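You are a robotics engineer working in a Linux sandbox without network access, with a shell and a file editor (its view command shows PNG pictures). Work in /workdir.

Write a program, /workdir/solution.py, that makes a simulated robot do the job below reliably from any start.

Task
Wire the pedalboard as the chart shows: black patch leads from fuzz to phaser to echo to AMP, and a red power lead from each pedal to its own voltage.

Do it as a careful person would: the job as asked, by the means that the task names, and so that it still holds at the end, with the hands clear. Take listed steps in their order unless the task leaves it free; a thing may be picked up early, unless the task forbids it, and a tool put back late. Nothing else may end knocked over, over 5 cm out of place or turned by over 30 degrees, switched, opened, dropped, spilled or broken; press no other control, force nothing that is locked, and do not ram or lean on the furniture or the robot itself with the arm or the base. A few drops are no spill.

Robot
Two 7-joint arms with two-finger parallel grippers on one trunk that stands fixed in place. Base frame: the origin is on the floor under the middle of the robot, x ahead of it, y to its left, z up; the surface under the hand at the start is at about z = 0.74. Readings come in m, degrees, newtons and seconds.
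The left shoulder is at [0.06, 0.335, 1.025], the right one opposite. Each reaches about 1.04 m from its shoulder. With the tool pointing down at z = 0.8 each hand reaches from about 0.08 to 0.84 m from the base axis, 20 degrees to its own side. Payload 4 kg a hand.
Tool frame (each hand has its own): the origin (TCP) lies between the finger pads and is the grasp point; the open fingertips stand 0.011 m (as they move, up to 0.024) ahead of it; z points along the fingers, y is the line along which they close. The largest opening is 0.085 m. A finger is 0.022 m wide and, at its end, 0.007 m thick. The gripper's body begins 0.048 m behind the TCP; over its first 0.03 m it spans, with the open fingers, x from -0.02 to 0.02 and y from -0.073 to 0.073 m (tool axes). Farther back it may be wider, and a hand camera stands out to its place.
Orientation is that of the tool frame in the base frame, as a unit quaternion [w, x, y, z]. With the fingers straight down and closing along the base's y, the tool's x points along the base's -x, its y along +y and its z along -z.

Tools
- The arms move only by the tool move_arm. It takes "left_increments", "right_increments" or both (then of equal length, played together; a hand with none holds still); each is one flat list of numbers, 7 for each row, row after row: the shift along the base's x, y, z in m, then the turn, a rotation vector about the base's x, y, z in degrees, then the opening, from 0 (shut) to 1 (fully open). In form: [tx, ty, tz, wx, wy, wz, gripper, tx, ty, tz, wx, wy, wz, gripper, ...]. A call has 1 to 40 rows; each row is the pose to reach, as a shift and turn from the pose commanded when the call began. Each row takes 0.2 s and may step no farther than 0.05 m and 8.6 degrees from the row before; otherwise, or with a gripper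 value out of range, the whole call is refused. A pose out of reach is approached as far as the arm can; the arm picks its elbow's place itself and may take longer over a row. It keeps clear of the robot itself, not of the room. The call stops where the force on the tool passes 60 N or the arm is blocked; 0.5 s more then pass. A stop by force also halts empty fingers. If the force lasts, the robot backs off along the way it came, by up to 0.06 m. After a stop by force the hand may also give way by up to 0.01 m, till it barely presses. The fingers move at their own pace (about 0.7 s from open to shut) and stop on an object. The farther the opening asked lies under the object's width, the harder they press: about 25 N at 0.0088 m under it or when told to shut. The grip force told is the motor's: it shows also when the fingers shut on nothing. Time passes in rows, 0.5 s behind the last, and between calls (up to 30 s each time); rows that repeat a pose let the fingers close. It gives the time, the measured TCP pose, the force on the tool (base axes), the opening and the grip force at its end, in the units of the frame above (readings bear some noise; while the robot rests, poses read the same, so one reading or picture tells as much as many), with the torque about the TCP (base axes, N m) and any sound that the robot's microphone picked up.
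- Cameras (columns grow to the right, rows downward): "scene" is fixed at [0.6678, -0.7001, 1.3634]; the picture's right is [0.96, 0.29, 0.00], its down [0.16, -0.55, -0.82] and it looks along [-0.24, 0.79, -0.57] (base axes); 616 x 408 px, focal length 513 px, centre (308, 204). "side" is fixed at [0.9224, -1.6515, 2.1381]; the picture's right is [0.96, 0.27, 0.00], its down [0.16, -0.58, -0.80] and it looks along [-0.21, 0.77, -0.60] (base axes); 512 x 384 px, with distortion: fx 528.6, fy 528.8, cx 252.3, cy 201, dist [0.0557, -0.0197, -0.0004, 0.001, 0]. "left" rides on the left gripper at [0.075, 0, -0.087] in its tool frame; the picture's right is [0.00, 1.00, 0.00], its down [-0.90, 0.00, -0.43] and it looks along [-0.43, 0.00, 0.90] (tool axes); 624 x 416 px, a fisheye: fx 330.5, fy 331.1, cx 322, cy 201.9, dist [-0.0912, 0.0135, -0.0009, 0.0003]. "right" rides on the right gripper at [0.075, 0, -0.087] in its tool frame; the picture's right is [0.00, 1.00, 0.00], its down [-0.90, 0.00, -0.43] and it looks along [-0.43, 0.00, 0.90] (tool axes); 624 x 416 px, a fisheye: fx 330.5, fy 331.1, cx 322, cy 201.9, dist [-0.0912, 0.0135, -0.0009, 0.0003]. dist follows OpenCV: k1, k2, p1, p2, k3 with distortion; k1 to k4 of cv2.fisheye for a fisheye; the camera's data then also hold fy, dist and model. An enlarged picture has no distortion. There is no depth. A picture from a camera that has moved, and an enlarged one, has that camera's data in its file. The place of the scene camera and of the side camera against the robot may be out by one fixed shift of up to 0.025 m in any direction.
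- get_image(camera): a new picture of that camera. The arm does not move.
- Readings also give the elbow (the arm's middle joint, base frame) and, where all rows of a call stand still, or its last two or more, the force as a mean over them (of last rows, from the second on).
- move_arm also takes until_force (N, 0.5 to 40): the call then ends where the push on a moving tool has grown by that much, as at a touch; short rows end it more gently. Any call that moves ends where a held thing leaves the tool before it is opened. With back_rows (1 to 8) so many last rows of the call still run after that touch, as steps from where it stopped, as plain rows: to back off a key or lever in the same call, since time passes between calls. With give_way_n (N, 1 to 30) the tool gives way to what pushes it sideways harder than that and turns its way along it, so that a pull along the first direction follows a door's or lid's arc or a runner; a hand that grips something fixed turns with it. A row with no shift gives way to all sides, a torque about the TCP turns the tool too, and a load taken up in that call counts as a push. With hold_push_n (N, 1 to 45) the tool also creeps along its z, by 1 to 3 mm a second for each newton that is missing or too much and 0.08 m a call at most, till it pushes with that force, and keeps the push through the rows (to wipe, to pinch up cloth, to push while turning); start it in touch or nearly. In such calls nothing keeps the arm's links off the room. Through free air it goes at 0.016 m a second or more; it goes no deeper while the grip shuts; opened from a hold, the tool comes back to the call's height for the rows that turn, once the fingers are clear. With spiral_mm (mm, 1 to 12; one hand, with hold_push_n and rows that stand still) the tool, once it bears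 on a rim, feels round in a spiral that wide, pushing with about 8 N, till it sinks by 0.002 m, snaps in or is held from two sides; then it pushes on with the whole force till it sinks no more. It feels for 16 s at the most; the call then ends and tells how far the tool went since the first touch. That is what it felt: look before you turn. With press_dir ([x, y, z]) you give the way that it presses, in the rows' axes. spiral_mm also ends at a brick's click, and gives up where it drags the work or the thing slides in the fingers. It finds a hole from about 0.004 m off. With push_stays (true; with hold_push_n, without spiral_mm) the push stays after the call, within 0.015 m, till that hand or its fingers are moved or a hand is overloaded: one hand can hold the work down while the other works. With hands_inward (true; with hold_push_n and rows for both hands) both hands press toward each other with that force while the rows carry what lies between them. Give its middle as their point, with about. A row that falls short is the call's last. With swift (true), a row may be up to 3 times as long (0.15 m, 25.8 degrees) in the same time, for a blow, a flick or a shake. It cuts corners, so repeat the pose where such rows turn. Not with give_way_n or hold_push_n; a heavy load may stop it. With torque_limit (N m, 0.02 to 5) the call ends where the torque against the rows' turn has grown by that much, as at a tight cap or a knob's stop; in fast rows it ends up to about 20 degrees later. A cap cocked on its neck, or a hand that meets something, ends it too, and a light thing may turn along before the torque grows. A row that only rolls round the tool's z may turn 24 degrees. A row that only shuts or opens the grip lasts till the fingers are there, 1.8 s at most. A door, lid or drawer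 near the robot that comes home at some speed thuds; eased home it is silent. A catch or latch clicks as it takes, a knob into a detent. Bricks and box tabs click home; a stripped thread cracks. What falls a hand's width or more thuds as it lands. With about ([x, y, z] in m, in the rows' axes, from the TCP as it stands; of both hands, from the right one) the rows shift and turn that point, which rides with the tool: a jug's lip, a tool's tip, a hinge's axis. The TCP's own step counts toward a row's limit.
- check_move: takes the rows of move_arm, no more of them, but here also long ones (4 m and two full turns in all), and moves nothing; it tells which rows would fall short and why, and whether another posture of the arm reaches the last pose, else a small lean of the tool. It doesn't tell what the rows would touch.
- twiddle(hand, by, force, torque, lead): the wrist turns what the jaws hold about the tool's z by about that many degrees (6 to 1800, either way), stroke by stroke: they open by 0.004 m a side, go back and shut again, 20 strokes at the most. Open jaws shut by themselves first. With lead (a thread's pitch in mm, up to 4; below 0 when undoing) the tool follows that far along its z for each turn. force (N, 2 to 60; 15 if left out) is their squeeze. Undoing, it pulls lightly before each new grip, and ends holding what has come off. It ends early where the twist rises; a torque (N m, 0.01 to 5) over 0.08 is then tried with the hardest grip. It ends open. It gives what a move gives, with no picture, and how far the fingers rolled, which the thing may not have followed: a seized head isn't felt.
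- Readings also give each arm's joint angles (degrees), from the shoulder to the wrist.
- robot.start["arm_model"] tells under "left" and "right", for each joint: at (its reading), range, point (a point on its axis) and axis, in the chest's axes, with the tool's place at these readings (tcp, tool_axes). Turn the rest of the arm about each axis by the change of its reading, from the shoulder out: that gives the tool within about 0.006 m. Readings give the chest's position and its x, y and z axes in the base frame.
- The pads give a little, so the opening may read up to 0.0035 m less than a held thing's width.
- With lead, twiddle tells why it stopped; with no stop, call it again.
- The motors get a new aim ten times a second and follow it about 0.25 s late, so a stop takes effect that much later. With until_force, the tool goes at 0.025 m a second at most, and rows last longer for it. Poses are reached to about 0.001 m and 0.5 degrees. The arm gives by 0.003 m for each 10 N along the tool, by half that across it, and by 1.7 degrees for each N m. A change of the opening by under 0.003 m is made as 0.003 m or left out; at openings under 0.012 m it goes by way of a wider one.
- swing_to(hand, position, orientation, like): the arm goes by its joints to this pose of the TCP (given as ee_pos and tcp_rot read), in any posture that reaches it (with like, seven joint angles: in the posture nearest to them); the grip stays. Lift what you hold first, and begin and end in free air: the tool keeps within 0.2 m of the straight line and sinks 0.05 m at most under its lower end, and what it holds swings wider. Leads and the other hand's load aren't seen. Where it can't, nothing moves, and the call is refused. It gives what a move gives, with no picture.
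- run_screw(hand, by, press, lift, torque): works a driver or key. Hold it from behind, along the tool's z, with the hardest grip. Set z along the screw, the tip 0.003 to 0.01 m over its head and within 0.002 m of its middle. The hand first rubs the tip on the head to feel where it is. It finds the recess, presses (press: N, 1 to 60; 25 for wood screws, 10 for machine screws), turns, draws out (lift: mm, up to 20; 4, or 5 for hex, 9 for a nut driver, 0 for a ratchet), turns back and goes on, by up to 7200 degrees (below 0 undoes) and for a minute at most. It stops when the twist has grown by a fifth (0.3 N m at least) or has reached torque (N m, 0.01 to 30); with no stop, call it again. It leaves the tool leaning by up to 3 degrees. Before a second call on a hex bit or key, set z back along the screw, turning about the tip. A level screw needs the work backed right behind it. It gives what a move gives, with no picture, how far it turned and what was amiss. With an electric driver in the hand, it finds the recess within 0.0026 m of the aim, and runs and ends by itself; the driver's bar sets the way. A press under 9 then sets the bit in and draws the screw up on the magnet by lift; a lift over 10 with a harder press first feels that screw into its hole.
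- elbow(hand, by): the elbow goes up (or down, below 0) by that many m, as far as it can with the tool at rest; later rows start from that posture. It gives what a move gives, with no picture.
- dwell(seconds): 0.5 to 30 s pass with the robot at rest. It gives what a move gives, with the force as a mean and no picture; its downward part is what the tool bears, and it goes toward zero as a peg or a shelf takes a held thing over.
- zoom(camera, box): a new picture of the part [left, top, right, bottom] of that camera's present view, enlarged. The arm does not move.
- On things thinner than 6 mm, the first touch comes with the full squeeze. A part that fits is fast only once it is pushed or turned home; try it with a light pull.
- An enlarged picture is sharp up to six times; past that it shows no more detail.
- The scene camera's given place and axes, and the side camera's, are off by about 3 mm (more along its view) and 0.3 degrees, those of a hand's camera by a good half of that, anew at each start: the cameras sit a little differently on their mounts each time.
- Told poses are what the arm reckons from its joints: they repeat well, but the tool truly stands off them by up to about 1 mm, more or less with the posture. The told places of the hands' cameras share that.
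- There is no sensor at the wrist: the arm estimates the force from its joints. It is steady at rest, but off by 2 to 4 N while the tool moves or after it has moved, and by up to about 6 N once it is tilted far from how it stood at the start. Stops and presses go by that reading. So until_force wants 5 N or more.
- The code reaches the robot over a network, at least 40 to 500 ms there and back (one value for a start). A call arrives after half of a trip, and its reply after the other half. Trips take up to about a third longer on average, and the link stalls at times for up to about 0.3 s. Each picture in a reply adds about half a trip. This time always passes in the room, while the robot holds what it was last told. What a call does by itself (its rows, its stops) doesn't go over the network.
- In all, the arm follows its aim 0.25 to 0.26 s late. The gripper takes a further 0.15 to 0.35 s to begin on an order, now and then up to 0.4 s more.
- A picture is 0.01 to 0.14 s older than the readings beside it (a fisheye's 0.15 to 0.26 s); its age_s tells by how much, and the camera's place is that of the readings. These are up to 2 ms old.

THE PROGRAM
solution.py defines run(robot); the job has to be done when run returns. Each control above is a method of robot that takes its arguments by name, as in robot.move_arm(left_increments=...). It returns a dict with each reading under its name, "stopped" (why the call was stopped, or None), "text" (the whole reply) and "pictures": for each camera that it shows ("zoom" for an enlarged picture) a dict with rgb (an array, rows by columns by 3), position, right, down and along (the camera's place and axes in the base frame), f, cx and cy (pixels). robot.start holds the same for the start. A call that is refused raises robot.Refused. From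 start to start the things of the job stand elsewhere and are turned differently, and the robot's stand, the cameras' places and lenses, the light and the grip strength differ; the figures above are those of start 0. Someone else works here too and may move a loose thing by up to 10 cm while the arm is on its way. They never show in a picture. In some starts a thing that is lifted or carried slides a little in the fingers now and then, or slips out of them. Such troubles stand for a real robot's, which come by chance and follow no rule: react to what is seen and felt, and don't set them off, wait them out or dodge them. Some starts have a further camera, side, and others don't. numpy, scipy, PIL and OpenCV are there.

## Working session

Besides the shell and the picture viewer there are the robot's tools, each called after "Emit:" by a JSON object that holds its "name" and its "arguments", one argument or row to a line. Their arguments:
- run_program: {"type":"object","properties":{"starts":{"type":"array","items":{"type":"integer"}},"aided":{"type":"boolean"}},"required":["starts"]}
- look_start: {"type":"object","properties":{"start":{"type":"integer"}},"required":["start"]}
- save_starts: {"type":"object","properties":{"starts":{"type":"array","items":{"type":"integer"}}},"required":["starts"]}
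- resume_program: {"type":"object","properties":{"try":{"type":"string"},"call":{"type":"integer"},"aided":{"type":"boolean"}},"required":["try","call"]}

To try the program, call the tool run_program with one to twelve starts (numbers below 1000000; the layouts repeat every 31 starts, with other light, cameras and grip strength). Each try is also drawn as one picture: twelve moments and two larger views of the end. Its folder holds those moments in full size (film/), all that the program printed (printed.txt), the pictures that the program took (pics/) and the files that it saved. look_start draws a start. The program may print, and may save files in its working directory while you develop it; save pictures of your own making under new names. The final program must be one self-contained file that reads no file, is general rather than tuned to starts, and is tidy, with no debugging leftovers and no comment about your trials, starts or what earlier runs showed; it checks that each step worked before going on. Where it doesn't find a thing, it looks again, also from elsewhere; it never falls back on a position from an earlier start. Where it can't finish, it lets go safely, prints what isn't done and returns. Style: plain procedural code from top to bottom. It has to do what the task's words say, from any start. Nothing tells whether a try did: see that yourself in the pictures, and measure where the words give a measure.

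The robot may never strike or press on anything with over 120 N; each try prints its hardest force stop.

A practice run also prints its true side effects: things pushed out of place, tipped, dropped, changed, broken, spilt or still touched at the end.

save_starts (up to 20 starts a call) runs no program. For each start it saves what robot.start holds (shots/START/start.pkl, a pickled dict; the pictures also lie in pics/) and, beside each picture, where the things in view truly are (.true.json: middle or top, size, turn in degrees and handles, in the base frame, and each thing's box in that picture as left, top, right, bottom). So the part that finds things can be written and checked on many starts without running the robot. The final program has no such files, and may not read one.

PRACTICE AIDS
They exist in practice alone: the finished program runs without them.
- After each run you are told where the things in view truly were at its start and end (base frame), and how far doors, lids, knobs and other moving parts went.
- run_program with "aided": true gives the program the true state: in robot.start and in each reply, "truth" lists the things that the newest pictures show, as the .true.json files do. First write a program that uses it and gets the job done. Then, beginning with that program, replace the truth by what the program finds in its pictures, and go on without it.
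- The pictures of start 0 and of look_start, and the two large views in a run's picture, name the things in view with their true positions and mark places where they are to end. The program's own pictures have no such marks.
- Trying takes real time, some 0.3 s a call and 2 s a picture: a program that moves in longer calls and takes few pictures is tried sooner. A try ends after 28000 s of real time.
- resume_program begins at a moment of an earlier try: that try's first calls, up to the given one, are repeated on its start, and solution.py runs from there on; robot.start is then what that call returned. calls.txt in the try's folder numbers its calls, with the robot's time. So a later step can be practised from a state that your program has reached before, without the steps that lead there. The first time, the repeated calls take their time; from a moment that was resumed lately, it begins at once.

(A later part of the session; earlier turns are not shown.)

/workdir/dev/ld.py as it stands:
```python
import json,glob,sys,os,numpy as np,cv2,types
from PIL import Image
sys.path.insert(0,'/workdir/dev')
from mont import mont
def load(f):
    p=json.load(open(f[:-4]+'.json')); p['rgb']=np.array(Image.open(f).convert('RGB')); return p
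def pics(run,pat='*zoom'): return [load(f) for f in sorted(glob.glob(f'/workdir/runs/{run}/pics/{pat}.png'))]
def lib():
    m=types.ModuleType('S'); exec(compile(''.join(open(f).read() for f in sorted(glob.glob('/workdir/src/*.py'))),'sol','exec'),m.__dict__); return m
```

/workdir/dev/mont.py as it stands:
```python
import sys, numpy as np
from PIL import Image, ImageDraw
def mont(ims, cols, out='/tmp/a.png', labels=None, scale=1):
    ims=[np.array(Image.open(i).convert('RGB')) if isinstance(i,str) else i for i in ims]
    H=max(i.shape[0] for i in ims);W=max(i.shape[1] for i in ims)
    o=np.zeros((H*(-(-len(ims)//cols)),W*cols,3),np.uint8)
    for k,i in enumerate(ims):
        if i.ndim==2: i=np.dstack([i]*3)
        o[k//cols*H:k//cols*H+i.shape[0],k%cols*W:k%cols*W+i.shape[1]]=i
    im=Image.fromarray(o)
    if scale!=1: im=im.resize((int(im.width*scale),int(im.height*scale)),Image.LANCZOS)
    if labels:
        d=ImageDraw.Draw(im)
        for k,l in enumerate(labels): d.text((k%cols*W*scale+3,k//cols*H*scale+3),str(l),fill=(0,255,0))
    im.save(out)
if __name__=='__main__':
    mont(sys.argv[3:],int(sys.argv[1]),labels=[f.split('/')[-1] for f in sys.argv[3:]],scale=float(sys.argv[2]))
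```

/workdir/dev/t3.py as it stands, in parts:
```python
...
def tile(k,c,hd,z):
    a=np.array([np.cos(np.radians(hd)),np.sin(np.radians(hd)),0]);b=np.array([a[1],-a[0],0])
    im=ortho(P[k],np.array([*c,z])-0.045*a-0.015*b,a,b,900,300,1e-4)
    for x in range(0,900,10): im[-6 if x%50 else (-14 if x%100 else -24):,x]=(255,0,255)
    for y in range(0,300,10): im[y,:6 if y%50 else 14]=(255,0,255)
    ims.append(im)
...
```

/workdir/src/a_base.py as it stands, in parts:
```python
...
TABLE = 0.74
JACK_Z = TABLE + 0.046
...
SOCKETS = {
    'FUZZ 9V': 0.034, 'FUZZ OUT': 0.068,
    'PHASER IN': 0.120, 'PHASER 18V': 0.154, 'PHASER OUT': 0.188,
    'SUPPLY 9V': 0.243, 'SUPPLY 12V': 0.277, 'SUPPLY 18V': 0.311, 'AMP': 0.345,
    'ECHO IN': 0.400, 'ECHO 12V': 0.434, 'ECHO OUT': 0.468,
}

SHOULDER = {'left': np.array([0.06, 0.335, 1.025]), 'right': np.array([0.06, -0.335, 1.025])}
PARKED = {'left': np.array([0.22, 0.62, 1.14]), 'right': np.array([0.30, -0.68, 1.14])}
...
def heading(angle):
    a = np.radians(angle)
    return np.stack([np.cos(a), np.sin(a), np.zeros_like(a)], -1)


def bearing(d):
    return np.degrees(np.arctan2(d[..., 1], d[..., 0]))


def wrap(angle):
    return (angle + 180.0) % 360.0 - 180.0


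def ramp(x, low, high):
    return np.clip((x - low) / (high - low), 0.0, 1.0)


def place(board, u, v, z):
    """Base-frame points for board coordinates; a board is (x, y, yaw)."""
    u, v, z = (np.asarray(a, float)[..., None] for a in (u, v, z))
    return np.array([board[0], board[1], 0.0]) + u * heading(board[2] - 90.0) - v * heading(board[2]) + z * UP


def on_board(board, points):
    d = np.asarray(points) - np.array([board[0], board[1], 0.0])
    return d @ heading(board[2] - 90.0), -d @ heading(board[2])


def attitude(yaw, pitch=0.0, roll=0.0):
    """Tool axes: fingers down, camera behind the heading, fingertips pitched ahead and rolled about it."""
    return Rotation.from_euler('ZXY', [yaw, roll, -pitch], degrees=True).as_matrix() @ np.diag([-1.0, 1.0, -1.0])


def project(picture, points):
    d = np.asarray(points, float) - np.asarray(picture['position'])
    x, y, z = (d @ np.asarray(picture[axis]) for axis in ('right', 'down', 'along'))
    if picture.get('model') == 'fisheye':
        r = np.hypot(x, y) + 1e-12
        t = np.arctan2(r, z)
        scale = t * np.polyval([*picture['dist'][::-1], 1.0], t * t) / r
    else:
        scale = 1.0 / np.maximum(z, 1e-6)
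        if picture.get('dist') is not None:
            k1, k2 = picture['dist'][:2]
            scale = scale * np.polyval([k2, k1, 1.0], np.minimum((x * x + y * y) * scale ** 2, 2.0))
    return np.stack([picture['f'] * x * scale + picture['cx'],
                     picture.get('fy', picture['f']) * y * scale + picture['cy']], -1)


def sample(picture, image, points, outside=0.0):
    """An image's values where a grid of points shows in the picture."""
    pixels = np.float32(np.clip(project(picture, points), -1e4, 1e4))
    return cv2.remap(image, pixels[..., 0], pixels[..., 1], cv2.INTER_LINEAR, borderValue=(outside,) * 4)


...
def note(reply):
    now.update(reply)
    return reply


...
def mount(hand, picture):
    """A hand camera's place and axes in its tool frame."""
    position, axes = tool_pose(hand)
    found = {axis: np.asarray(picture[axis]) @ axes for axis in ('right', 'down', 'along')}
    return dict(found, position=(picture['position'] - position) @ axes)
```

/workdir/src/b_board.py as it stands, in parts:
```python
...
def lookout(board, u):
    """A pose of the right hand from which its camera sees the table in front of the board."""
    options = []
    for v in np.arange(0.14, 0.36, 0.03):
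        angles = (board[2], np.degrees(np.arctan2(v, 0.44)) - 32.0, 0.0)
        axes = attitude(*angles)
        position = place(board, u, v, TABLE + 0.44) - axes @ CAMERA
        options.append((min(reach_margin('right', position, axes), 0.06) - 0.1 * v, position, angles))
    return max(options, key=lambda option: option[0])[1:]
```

View /tmp/a.png

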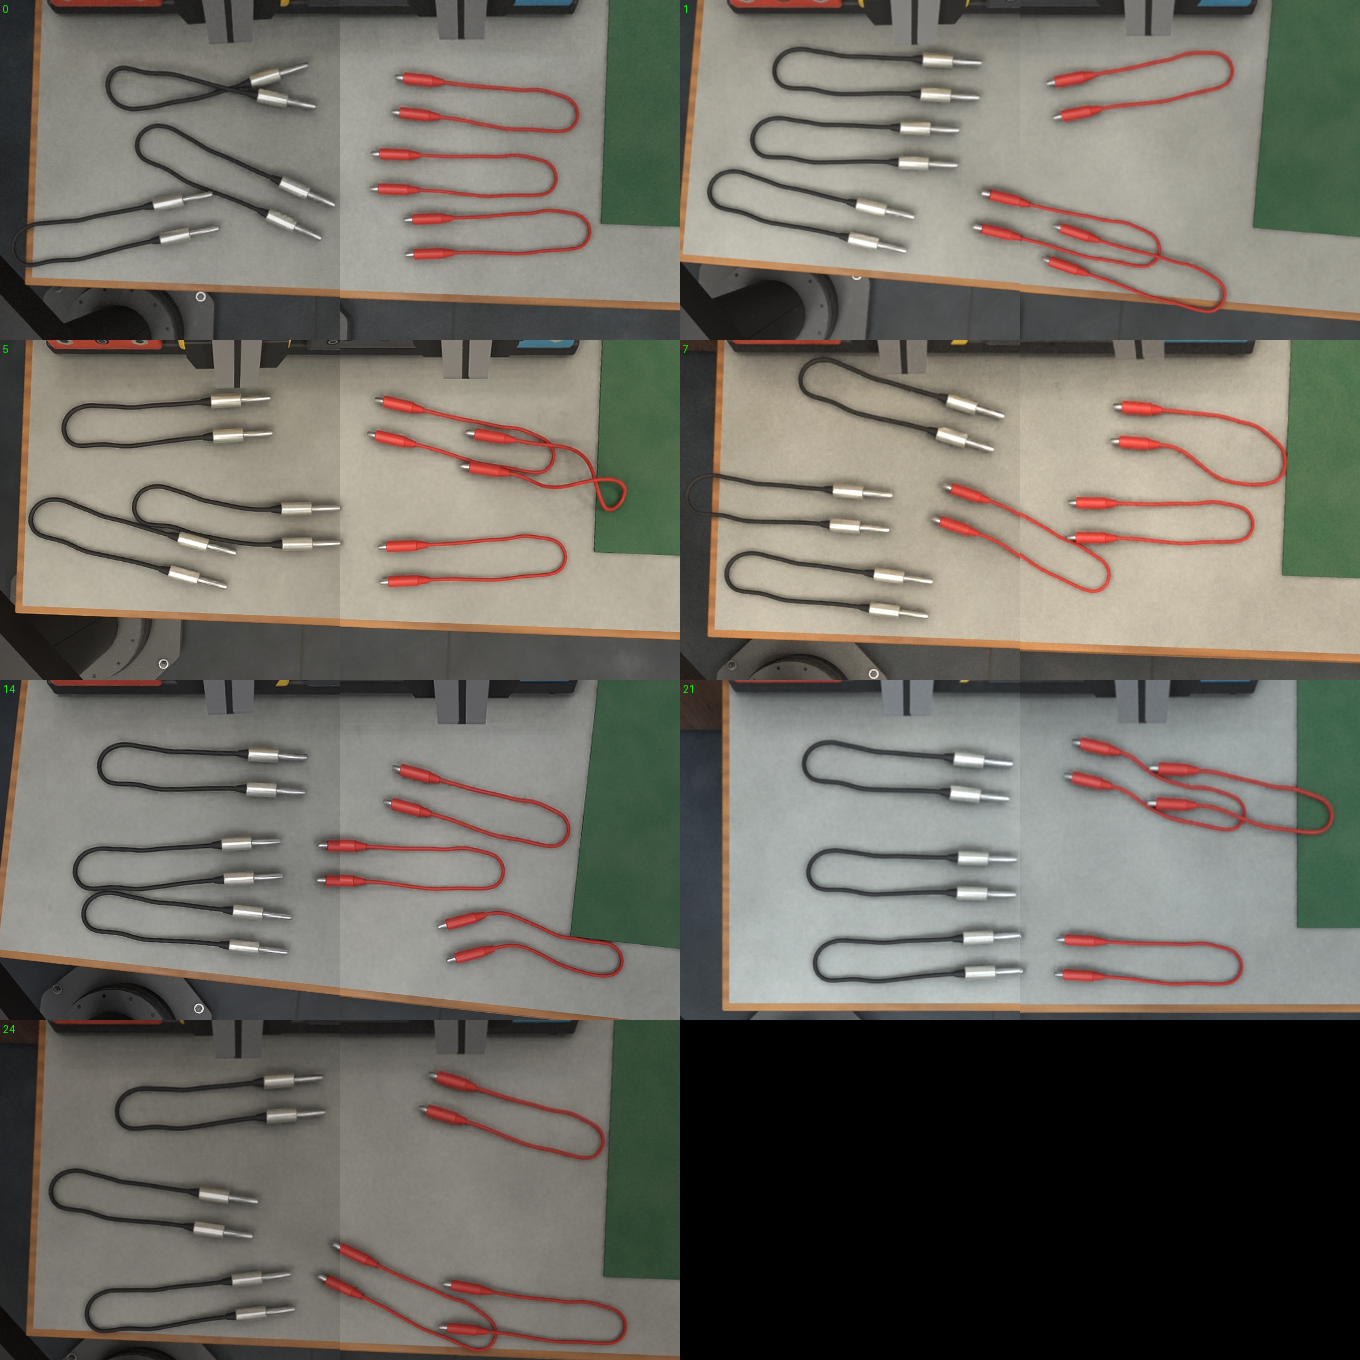

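```bash
cd /workdir; cat > src/c_leads.py <<'E'

# ---------------------------------------------------------------- the leads

def lead_marks(rgb):
    """Per pixel of a plan at 1 mm: black cable, red lead, shine of metal, and bare table."""
    c = np.float32(rgb)
    ground = np.float32(cv2.medianBlur(rgb, 41)) + 4
    light, usual = c.max(2), ground.max(2)
    share = c / (c.sum(2, keepdims=True) + 30)
    red = ramp(share[..., 0] - share[..., 1], 0.08, 0.28) * ramp(share[..., 1] - share[..., 2], 0.13, 0.08)
    dip = 1 - light / np.minimum(cv2.morphologyEx(light, cv2.MORPH_CLOSE, np.ones((17, 17))) + 4, 1.1 * usual)
    pale = c.min(2)
    shine = cv2.morphologyEx(pale, cv2.MORPH_TOPHAT, np.ones((13, 13))) / usual
    level = np.percentile(ground.min(2), 75)
    table = (ground.min(2) > 0.6 * level) | (ground[..., 1] > 1.25 * ground[..., 0])
    return {'patch': ramp(dip, 0.25, 0.65), 'power': red, 'shade': ramp(dip, 0.0, 0.4),
            'shine': ramp(shine, 0.05, 0.3), 'table': np.float32(table)}


def make_plan(pictures, frame, u_range, v_range):
    """The table seen from above at 1 mm a pixel, from pictures that share one viewpoint."""
    v, u = np.mgrid[v_range[0]:v_range[1]:0.001, u_range[0]:u_range[1]:0.001]
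    grid = place(frame, u, v, TABLE + 0.005)
    plan = {'frame': frame, 'corner': (u_range[0], v_range[0]), 'eye': np.array(pictures[0]['position'])}
    depth = np.zeros(u.shape)
    for picture in pictures:
        pixels = np.float32(project(picture, grid))
        inside = np.minimum(pixels, np.array(picture['rgb'].shape[1::-1]) - 1 - pixels).min(2)
        rgb = cv2.remap(picture['rgb'], pixels[..., 0], pixels[..., 1], cv2.INTER_LINEAR, borderMode=cv2.BORDER_REPLICATE)
        for name, mark in lead_marks(rgb).items():
            plan[name] = np.float32(np.where(inside > depth, mark, plan.get(name, 0.0)))
        depth = np.maximum(depth, inside)
    plan['seen'] = np.float32(depth > 0)
    return plan


def plan_pixels(plan, points):
    """Where points show on the plan: along the line of sight down to its level."""
    eye = plan['eye']
    flat = eye + (points - eye) * (eye[2] - TABLE - 0.005) / (eye[2] - points[..., 2:])
    u, v = on_board(plan['frame'], flat)
    return np.array([v - plan['corner'][1], u - plan['corner'][0]]) * 1000


def read(plan, name, points):
    return ndimage.map_coordinates(plan[name], plan_pixels(plan, np.asarray(points)), order=1)


def plug_score(plan, kind, centres, yaws):
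    """How much the plan looks like a plug with its barrel at each centre, pointing along each yaw."""
    ahead, aside = heading(yaws)[:, None, None], heading(yaws + 90.0)[:, None, None]

    def patch(name, along, across):
        along, across = np.array(along)[:, None, None] / 1000, np.array(across)[:, None] / 1000
        return read(plan, name, centres[:, None, None] + along * ahead + across * aside)

    def mean(name, along, across):
        return patch(name, along, across).mean((1, 2))

    barrel = (-12, -7, -2, 3, 8, 12)
    if kind == 'power':
        body = mean('power', barrel, (-4, 0, 4))
        tail = mean('power', (-20, -25, -30), (0,))
        clear = 1 - mean('power', (18, 21), (-4, 0, 4))
        waist = 1 - mean('power', (-26, -30), (-5, 5))
        flanks = 1 - mean('power', barrel, (-7.5, 7.5))
        return body ** 1.5 * np.sqrt(tail * clear * waist * flanks) * (0.8 + 0.2 * mean('shine', (18, 21), (0,)))
    boot = mean('patch', (-17.5, -19.5), (-2, 0, 2)) * mean('patch', (-22, -26, -30), (0,))
    body = patch('shine', barrel, (-3, 0, 3)).max(2).mean(1) * (1 - mean('patch', (-13, -10), (-2, 0, 2)))
    pin = patch('shine', (19, 25, 31, 37, 42), (-1, 1)).max(2).mean(1)
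    rims = mean('shade', barrel, (-7, 7)) + mean('shade', (20, 28, 36, 42), (-4, 4))
    return np.sqrt(boot * body * (0.2 + 0.8 * pin)) * (0.6 + 0.3 * rims)


def polish_plug(plan, kind, centre, yaw):
    for move in (0.0016, 0.0016, 0.0008, 0.0004):
        dx, dy, turn = (g.ravel() for g in np.mgrid[-2:3, -2:3, -2:3])
        centres, yaws = centre + np.c_[dx, dy, 0 * dx] * move, yaw + turn * move * 2000
        scores = plug_score(plan, kind, centres, yaws)
        centre, yaw = centres[scores.argmax()], yaws[scores.argmax()]
    return {'kind': kind, 'centre': centre, 'yaw': wrap(yaw), 'score': scores.max()}


def find_plugs(plan, kind, board):
    """The plugs of a kind that lie on the table, likeliest first."""
    thick = cv2.blur(plan[kind], (5, 5)) > (0.75 if kind == 'power' else 0.6)
    v, u = np.array(np.nonzero(thick[::2, ::2])) * 0.002 + np.array(plan['corner'])[::-1, None]
    seeds = place(plan['frame'], u, v, TABLE + PLUGS[kind]['radius'])
    yaws = np.tile(np.arange(0.0, 360.0, 10.0), len(seeds))
    centres = np.repeat(seeds, 36, 0) + (0.019 if kind == 'patch' else 0.0) * heading(yaws)
    u, v = on_board(board, centres)
    scores = plug_score(plan, kind, centres, yaws) * ((v > 0.014) | (abs(u - 0.234) > 0.28))
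    plugs = []
    for _ in range(14):
        if scores.max(initial=0) < 0.25:
            break
        best = scores.argmax()
        plug = polish_plug(plan, kind, centres[best], yaws[best])
        scores[np.linalg.norm(centres - centres[best], axis=1) < 0.009] = 0
        offsets = [(plug['centre'] - p['centre']) @ attitude(p['yaw']) for p in plugs]
        if not any(abs(d[0]) < 0.03 and abs(d[1]) < 0.008 for d in offsets):
            plugs.append(plug)
    return sorted(plugs, key=lambda p: -p['score'])

E
python3 - <<'E'
import re
s=open('src/a_base.py').read()
s=s.replace("""SHOULDER = {""","""# A plug is placed by the middle of its 30 mm barrel; its cable begins TAIL behind that.
PLUGS = {'patch': {'radius': 0.0065, 'tip': 0.045, 'cable': 0.0045},
         'power': {'radius': 0.0055, 'tip': 0.0245, 'cable': 0.0032}}
BARREL, TAIL, CABLE = 0.015, 0.025, 0.30

SHOULDER = {""",1).replace("np.arctan2(v, 0.44)) - 32.0","np.arctan2(v, 0.44)) - 29.5")
open('src/a_base.py','w').write(s)
s=open('src/b_board.py').read().replace("np.arctan2(v, 0.44)) - 32.0","np.arctan2(v, 0.44)) - 29.5")
open('src/b_board.py','w').write(s)
E
cat > dev/t7.py <<'E'
from ld import *
import time
S=lib(); T=[]
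for st in (0,1,5,7,14,21,24):
    r=f'010_start{st}'; P=pics(r); J=json.load(open(f'../runs/{r}/truth0.38.json')); b=np.array(J['board'])
    for k in (0,2):
        t=time.time(); plan=S.make_plan(P[k:k+2],b,(-0.1,0.64),(-0.03,0.34)); t1=time.time()
        out=[]
        for kind in ('patch','power'):
            pl=S.find_plugs(plan,kind,b); tr=np.array([t['centre'] for t in J['truth'] if t['name']==kind+' plug'])
            e=[np.linalg.norm((tr-(p['centre']+S.heading(p['yaw'])*(0.01 if kind=='patch' else 0)))[:,:2],axis=1).min()*1000 for p in pl]
            out.append(' '.join('%.2f(%d)'%(p['score'],x) for p,x in zip(pl[:8],e)))
        print(st,k,*out,'%.1f %.1f'%(t1-t,time.time()-t1),sep=' | ')
        if st in(5,24) and k==0: T+=[np.uint8(255*np.dstack([plan['power'],plan['shine'],plan['patch']])),np.uint8(255*np.dstack([plan['shade'],plan['table']*.5,plan['seen']*.3]))]
mont(T,2)
E
cd dev; python3 t7.py
```

```text
0 | 0 | 1.09(1) 1.06(1) 1.06(1) 1.04(1) 1.03(0) 0.96(1) 0.57(8) 0.45(185) | 1.00(78) 1.00(45) 1.00(0) 1.00(0) 1.00(0) 1.00(0) | 0.2 0.7
0 | 2 | 1.07(4) 1.07(5) 1.04(2) 1.02(3) 1.01(2) 1.01(3) 0.66(7) 0.53(158) | 1.00(1) 1.00(1) 0.99(44) 0.99(78) 0.99(0) 0.98(0) | 0.2 0.7
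1 | 0 | 1.04(2) 1.01(2) 1.00(2) 0.95(2) 0.93(2) 0.92(2) 0.30(17) 0.29(16) | 1.00(4) 1.00(3) 1.00(3) 0.99(3) 0.99(139) 0.99(115) | 0.2 0.6
1 | 2 | 1.03(3) 0.99(2) 0.97(1) 0.93(1) 0.90(1) 0.87(1) 0.41(120) 0.33(72) | 1.00(115) 1.00(138) 0.98(4) 0.96(5) 0.94(5) 0.90(5) | 0.2 0.8
5 | 0 | 1.05(0) 1.04(2) 1.01(2) 1.01(1) 1.00(0) 0.95(0) 0.39(15) 0.37(17) | 1.00(96) 1.00(2) 1.00(2) 1.00(92) 1.00(2) 0.75(3) 0.43(51) | 0.2 0.7
5 | 2 | 1.02(1) 1.01(0) 0.97(0) 0.97(0) 0.95(2) 0.93(0) 0.39(16) 0.36(170) | 1.00(1) 1.00(93) 1.00(3) 1.00(1) 0.99(96) 0.74(1) | 0.2 0.7
7 | 0 | 1.06(2) 1.05(2) 1.05(2) 1.04(2) 0.99(0) 0.96(1) 0.42(98) 0.40(210) | 1.00(1) 1.00(0) 1.00(1) 0.99(74) 0.98(106) 0.87(1) | 0.2 0.7
7 | 2 | 1.06(1) 1.05(1) 1.04(0) 1.04(2) 1.03(2) 1.02(1) 0.34(141) 0.33(154) | 1.00(2) 0.99(75) 0.96(106) 0.80(0) 0.80(2) 0.78(1) | 0.2 0.6
14 | 0 | 1.06(2) 1.00(1) 0.99(1) 0.98(1) 0.96(3) 0.96(2) 0.58(149) 0.58(90) | 1.00(2) 1.00(2) 1.00(75) 1.00(102) 1.00(2) 1.00(2) | 0.2 0.8
14 | 2 | 1.09(2) 1.08(4) 1.04(3) 1.04(3) 1.02(4) 0.98(3) 0.58(102) 0.46(117) | 1.00(1) 1.00(1) 0.98(1) 0.98(1) 0.98(73) 0.98(101) | 0.2 0.8
21 | 0 | 1.02(0) 0.98(0) 0.97(0) 0.93(1) 0.91(1) 0.84(0) 0.38(207) 0.35(17) | 0.99(84) 0.99(1) 0.98(2) 0.98(79) 0.90(2) 0.89(1) | 0.2 0.7
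21 | 2 | 1.03(1) 1.02(3) 1.00(2) 0.99(2) 0.98(2) 0.96(3) | 0.96(2) 0.96(2) 0.94(85) 0.94(80) 0.91(2) 0.91(2) | 0.2 0.6
24 | 0 | 1.09(0) 1.07(1) 1.07(0) 1.05(1) 0.98(0) 0.97(1) 0.62(100) 0.53(159) | 1.00(2) 1.00(1) 1.00(2) 0.98(165) 0.95(199) 0.87(0) | 0.2 0.8
24 | 2 | 1.08(1) 1.07(1) 1.06(0) 1.06(2) 1.03(2) 1.00(2) 0.52(115) 0.44(73) | 1.00(1) 1.00(0) 0.99(164) 0.97(198) 0.93(1) 0.90(1) | 0.2 0.9
```

View /tmp/a.png

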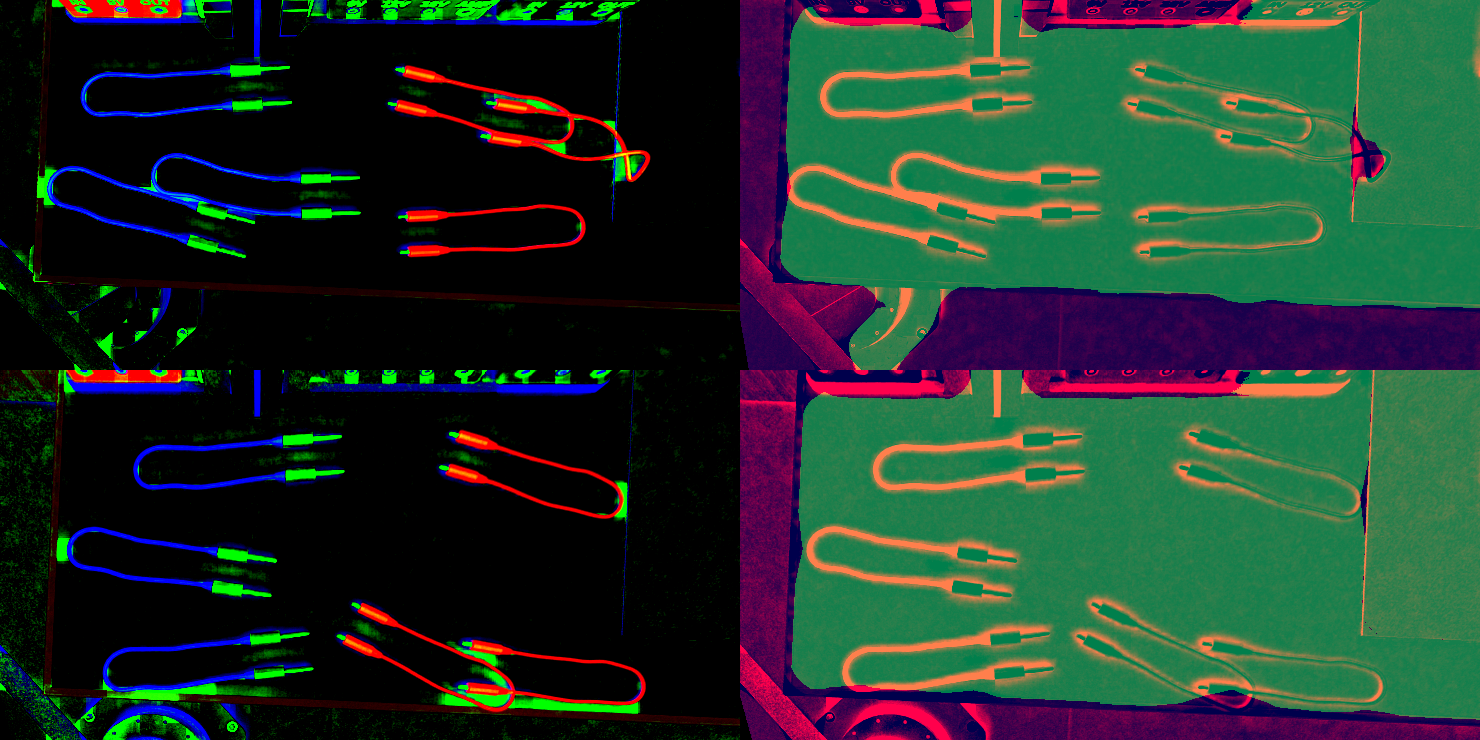

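```bash
cd /workdir; python3 - <<'E'
s=open('src/c_leads.py').read()
a=s.index("    pale = c.min(2)"); b=s.index("def make_plan")
s=s[:a]+'''    pale, level = c.min(2), cv2.dilate(ground.min(2), np.ones((31, 31)))
    shine = np.minimum(cv2.morphologyEx(pale, cv2.MORPH_TOPHAT, np.ones((13, 13))), pale - 0.97 * level) / level
    grey = (pale > 0.7 * np.percentile(pale, 75)) & (share[..., 0] - share[..., 2] < 0.1)
    green = share[..., 1] - np.maximum(share[..., 0], share[..., 2]) > 0.04
    return {'patch': ramp(dip, 0.25, 0.65), 'power': red, 'shade': ramp(dip, 0.0, 0.4),
            'shine': ramp(shine, 0.04, 0.22), 'bare': np.float32(grey | green)}


'''+s[b:]
s+='''
def table_outline(plan):
    """The table top as a convex outline: corners, and the inward normals of the edges from them."""
    labels = ndimage.label(ndimage.binary_opening(plan['bare'] > 0.5, iterations=2))[0]
    v, u = np.mgrid[0.03:0.12:0.005, 0.05:0.45:0.005]
    row, column = np.int32(plan_pixels(plan, place(plan['frame'], u, v, TABLE)))
    top = np.isin(labels, labels[row, column]) & (labels > 0)
    hull = cv2.approxPolyDP(cv2.convexHull(cv2.findNonZero(np.uint8(top))), 2.0, True)[:, 0] / 1000 + plan['corner']
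    corners = place(plan['frame'], hull[:, 0], hull[:, 1], 0.0)
    normals = heading(bearing(np.roll(corners, -1, 0) - corners) + 90.0)
    return corners, normals * np.sign(np.sum((corners.mean(0) - corners) * normals, 1))[:, None]


def within(table, points):
    """How far points lie inside the table's edge."""
    corners, normals = table
    return (np.asarray(points) @ normals.T - np.sum(corners * normals, 1)).min(-1)


def seated_plug(board, kind, socket):
    return {'kind': kind, 'centre': place(board, SOCKETS[socket], BARREL + 0.001, JACK_Z), 'yaw': board[2], 'socket': socket}


def cable_heights(first, second, lengths):
    """A cable lies on the table but for the stretch that hangs down from a seated plug."""
    lift = np.zeros_like(lengths)
    for plug, distance in ((first, lengths), (second, CABLE - lengths)):
        if plug and 'socket' in plug:
            t = ramp(distance, 0.0, 0.14)
            lift = np.maximum(lift, 1 - t * t * (3 - 2 * t))
    return TABLE + 0.003 + lift * (JACK_Z - TABLE - 0.003)


def trace(plan, table, plug, ends):
    """Follow a plug's cable. Gives a cost and a path to each of the ends; an end of None stands for any place."""
    step, turns = 0.005, np.array([0.0, -6, 6, -13, 13, -22, 22, -34, 34])
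    lengths = np.arange(1, 73) * step
    heights = cable_heights(plug, ends[0], lengths)
    points, yaws, costs = (plug['centre'] - TAIL * heading(plug['yaw']))[None], np.array([plug['yaw'] + 180.0]), np.zeros(1)
    history, best = [(points, None)], [(np.inf, 0, 0)] * len(ends)
    for k, (length, height) in enumerate(zip(lengths, heights), 1):
        parents = np.repeat(np.arange(len(points)), len(turns))
        turn = np.tile(turns, len(points))
        yaws, start = yaws[parents] + turn, points[parents]
        points = start + step * heading(yaws)
        points[:, 2] = height
        seen = (read(plan, plug['kind'], points) + read(plan, plug['kind'], (start + points) / 2)) / 2
        seen = np.where(within(table, points) < 0.004, np.maximum(seen, 0.6), seen)
        costs = costs[parents] + 1.0 - seen + 0.5 * (turn / 25) ** 2
        order = np.argsort(costs)[:9000]
        cells = np.int64(np.round(np.c_[points[order, :2] / 0.002, yaws[order] % 360 / 10])) @ [1 << 24, 1 << 8, 1]
        keep = order[np.sort(np.unique(cells, return_index=True)[1])[:2000]]
        points, yaws, costs = points[keep], yaws[keep], costs[keep]
        history.append((points, parents[keep]))
        for i, end in enumerate(ends if abs(length - CABLE) < 0.06 else ()):
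            total = costs + ((length - CABLE) / 0.014) ** 2
            if end:
                along, across, _ = ((points - end['centre']) @ attitude(end['yaw'])).T
                miss = np.hypot(np.maximum(abs(along - TAIL) - 0.003, 0), across)
                total = total + (miss / 0.003) ** 2 + (wrap(yaws - end['yaw']) / 30) ** 2
            best[i] = min(best[i], (total.min(), k, total.argmin()))
    found = []
    for cost, k, index in best:
        path = []
        for points, parents in history[k::-1]:
            path.append(points[index])
            index = 0 if parents is None else parents[index]
        found.append((min(cost, 45.0), np.array(path[::-1])))
    return found


def overlap(first, second):
    if first['path'] is None or second['path'] is None:
        return 0.0
    gaps = np.linalg.norm(first['path'][:, None, :2] - second['path'][:, :2], axis=2).min(1)
    return 0.3 * ramp(gaps, 0.004, 0.0025).sum()


def pair_doubt(first, second, earlier):
    """Plugs more likely share a lead if they did so in these places before, or else lie side by side."""
    ends = np.array([first['centre'], second['centre']])
    doubt = 2.0 * ramp(abs(np.linalg.norm(ends[0] - ends[1]) - 0.035), 0.003, 0.015)
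    doubt += 2.0 * ramp(abs(wrap(first['yaw'] - second['yaw'])), 8.0, 30.0)
    for before in earlier:
        for order in (before, before[::-1]):
            doubt = min(doubt, 4.0 * ramp(np.linalg.norm(ends - order, axis=1), 0.004, 0.03).sum() - 3.0)
    return doubt


def find_leads(plan, table, board, kind, seated, earlier):
    """Sort the plugs and cables of a kind into three leads. seated lists the sockets filled so far, lead by lead.

    A lead has two ends (None where one can't be seen) and the path of its cable. Also gives by how much
    the next best reading, with another mate for a half-connected lead, is worse."""
    known = [[seated_plug(board, kind, socket) for socket in sockets] for sockets in seated if sockets]
    loose = 6 - sum(map(len, known))
    plugs = [p for p in find_plugs(plan, kind, board) if p['score'] > 0.4 and within(table, p['centre']) > -0.015][:loose + 2]
    weak = [15 * max(0.0, 0.8 - p['score']) for p in plugs] + [9.0]
    groups = []
    for ends in known:
        mates = ends[1:] or plugs + [None]
        groups.append([{'ends': [ends[0], mate], 'path': path, 'uses': {i} if mate and not ends[1:] else set(),
                        'cost': cost + (0 if ends[1:] else weak[i])}
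                       for i, (mate, (cost, path)) in enumerate(zip(mates, trace(plan, table, ends[0], mates)))])
    if len(known) < 3:
        traces = [trace(plan, table, plug, plugs + [None]) for plug in plugs]
        fresh = [{'ends': [None, None], 'path': None, 'uses': set(), 'cost': 45.0}]
        for i, plug in enumerate(plugs):
            fresh.append({'ends': [plug, None], 'path': traces[i][-1][1], 'uses': {i}, 'cost': traces[i][-1][0] + weak[i] + weak[-1]})
            for j in range(i):
                a, b = (i, j) if traces[i][j][0] < traces[j][i][0] else (j, i)
                cost = traces[a][b][0] + weak[i] + weak[j] + pair_doubt(plugs[i], plugs[j], earlier)
                fresh.append({'ends': [plugs[a], plugs[b]], 'path': traces[a][b][1], 'uses': {i, j}, 'cost': cost})
        groups += [fresh[:1] + sorted(fresh[1:], key=lambda lead: lead['cost'])[:18]] * (3 - len(known))
    readings = [(0.0, [])]
    for group in groups:
        readings = [(cost + lead['cost'] + sum(overlap(lead, other) for other in leads), leads + [lead])
                    for cost, leads in readings for lead in group if not any(lead['uses'] & other['uses'] for other in leads)]
        readings = sorted(readings, key=lambda reading: reading[0])[:150]
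    cost, leads = readings[0]
    rivals = [c for c, others in readings if any(a['uses'] != b['uses'] for a, b in zip(leads[:len(known)], others))]
    return leads, min(rivals, default=cost + 50.0) - cost

'''
open('src/c_leads.py','w').write(s)
E
cat >> dev/ld.py <<'E'
def draw(S,P,plan,leads=(),table=None,extra=(),scale=1):
    h,w=plan['seen'].shape; v,u=np.mgrid[0:h,0:w]*0.001
    G=S.place(plan['frame'],u+plan['corner'][0],v+plan['corner'][1],S.TABLE+.005); im=np.zeros((h,w,3),np.uint8)
    for p in P:
        a=S.sample(p,p['rgb'],G); m=a.min(2)>0; im[m]=a[m]
    im=cv2.resize(im,None,fx=scale,fy=scale)
    px=lambda X:np.int32(S.plan_pixels(plan,np.array(X))[::-1].T*scale+.5)
    if table: cv2.polylines(im,[px(table[0]+[0,0,S.TABLE])],True,(255,255,255))
    for k,l in enumerate(leads):
        c=[(0,255,0),(0,255,255),(255,255,0)][k%3]
        if l['path'] is not None: cv2.polylines(im,[px(l['path'])],False,c)
        for e in l['ends']:
            if e: a,b=px([e['centre'],e['centre']+.03*S.heading(e['yaw'])]); cv2.circle(im,a,3,c); cv2.line(im,a,b,c)
    for X in extra: cv2.circle(im,px([X])[0],5,(255,0,255),2)
    return im
E
cat > dev/t8.py <<'E'
from ld import *
import time
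S=lib(); T=[]
for st in (0,1,5,7,14,21,24):
    r=f'010_start{st}'; P=pics(r); J=json.load(open(f'../runs/{r}/truth0.38.json')); b=np.array(J['board'])
    for k in (0,2):
        t=time.time(); plan=S.make_plan(P[k:k+2],b,(-0.1,0.64),(-0.03,0.34)); tab=S.table_outline(plan)
        out=[];LL=[]
        for kind in ('patch','power'):
            L,m=S.find_leads(plan,tab,b,kind,[],[]); LL+=L
            out.append(' '.join('%.1f/%d'%(l['cost'],len(l['path'])*5-5) for l in L)); out.append(' '.join('%.2f'%p['score'] for p in S.find_plugs(plan,kind,b)[4:8]))
        print(st,k,*out,'%.1f'%(time.time()-t),sep=' | ')
        if k==2 and st!=7: T.append(draw(S,P[k:k+2],plan,LL,tab))
mont(T,2)
E
cd dev; python3 t8.py
```

```text
0 | 0 | 2.9/300 10.0/300 22.9/290 | 1.02 0.93 0.47 | 3.1/295 3.4/295 3.5/295 | 1.00 1.00 | 6.4
0 | 2 | 4.6/300 6.4/290 8.8/300 | 0.87 0.66 0.65 | 3.0/295 3.0/295 2.6/295 | 0.98 0.96 | 6.7
1 | 0 | 3.8/295 5.6/295 3.2/295 | 0.92 0.92 | 3.0/295 3.6/295 4.8/295 | 0.99 0.99 | 6.1
1 | 2 | 3.2/290 3.7/295 5.5/295 | 0.87 0.86 0.28 | 2.7/295 3.1/295 2.8/295 | 0.86 0.82 | 6.5
5 | 0 | 3.0/300 3.7/300 3.0/300 | 1.00 0.94 | 2.7/295 2.9/295 12.5/300 | 1.00 0.73 | 6.1
5 | 2 | 2.9/295 3.7/295 5.5/295 | 0.77 0.64 | 2.7/300 2.8/295 8.1/290 | 0.92 0.73 | 6.0
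7 | 0 | 2.7/300 10.2/295 24.6/290 | 0.99 0.95 | 2.8/295 3.1/295 2.9/295 | 0.98 0.80 | 6.0
7 | 2 | 2.8/295 12.7/290 25.1/290 | 0.77 0.59 | 2.5/295 3.1/300 3.1/295 | 0.80 0.77 | 5.9
14 | 0 | 3.5/300 3.5/300 3.3/300 | 0.95 0.95 | 2.7/295 2.8/295 3.5/295 | 0.99 0.99 | 6.3
14 | 2 | 3.0/300 3.6/300 3.1/300 | 1.00 0.97 | 2.6/295 3.2/295 3.6/295 | 0.95 0.93 | 6.3
21 | 0 | 3.5/300 3.8/300 5.8/295 | 0.90 0.83 | 3.0/295 4.1/300 5.6/295 | 0.87 0.85 | 5.7
21 | 2 | 3.4/295 3.6/295 4.2/295 | 0.97 0.94 | 2.9/295 3.5/300 4.2/295 | 0.85 0.82 | 6.3
24 | 0 | 2.5/300 2.8/300 3.4/300 | 0.96 0.96 | 2.7/295 3.2/300 2.9/300 | 0.95 0.84 | 6.2
24 | 2 | 2.6/295 2.7/295 3.4/300 | 0.97 0.94 | 2.9/295 3.5/300 2.6/300 | 0.80 0.80 | 6.3
```

View /tmp/a.png

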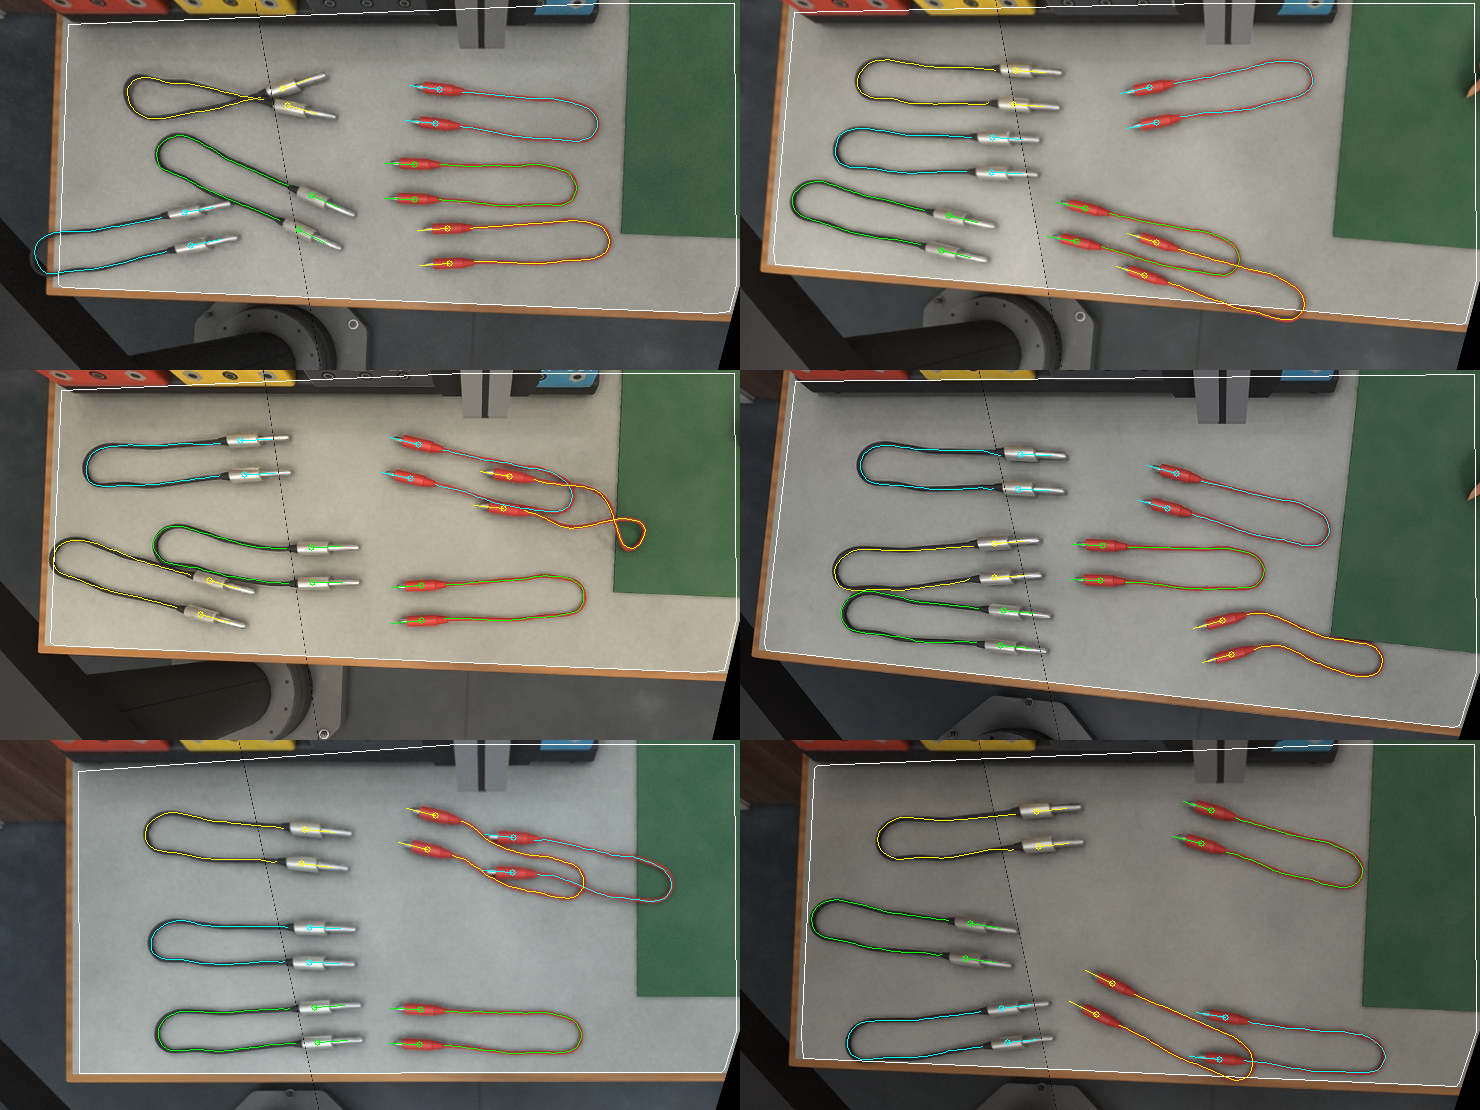

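```bash
cd /workdir/dev; python3 - <<'E'
from ld import *
S=lib(); T=[]
n=S.heading(47.3);u=S.heading(47.3-90)
for f,J in (('068_zoom',[0.7307,-0.0676,.786]),('039_zoom',[0.7544,-0.0913,.786])):
    p=load(f'../runs/009_start0/pics/{f}.png'); T.append(cv2.resize(p['rgb'],(400,400),interpolation=cv2.INTER_AREA))
    z,x=np.mgrid[0.02:-0.02:-1e-4,-0.02:0.02:1e-4]; T.append(S.sample(p,p['rgb'],J+x[...,None]*u+z[...,None]*S.UP))
for st in (0,1,5,7):
    p=pics(f'010_start{st}')[0]; R=np.array([p['right'],p['down'],p['along']]); s=np.sin(np.radians(25.5));c=np.cos(np.radians(25.5))
    A=np.array([-c*R[1]-s*R[2],R[0],-s*R[1]+c*R[2]]).T
    import pickle; s0=pickle.load(open(f'../shots/{st}/start.pkl','rb')); S.note(s0); m=S.mount('right',s0['pictures']['right']); print(m['position'])
    z,y=np.mgrid[0.032:-0.008:-1e-4,-0.02:0.02:1e-4]
    X=p['position']+(np.dstack([0*z+.011,y,z])-m['position'])@A.T
    im=S.sample(p,p['rgb'],X); im[::4,200]=(255,0,0); im[80,::4]=(255,0,0); T.append(im)
mont(T,4)
E
```

```text
[ 0.07380145 -0.0006524  -0.0873    ]
[ 0.0741 -0.0005 -0.0873]
[ 0.07542485  0.0009     -0.08765102]
[ 0.0752 -0.0011 -0.0874]
```

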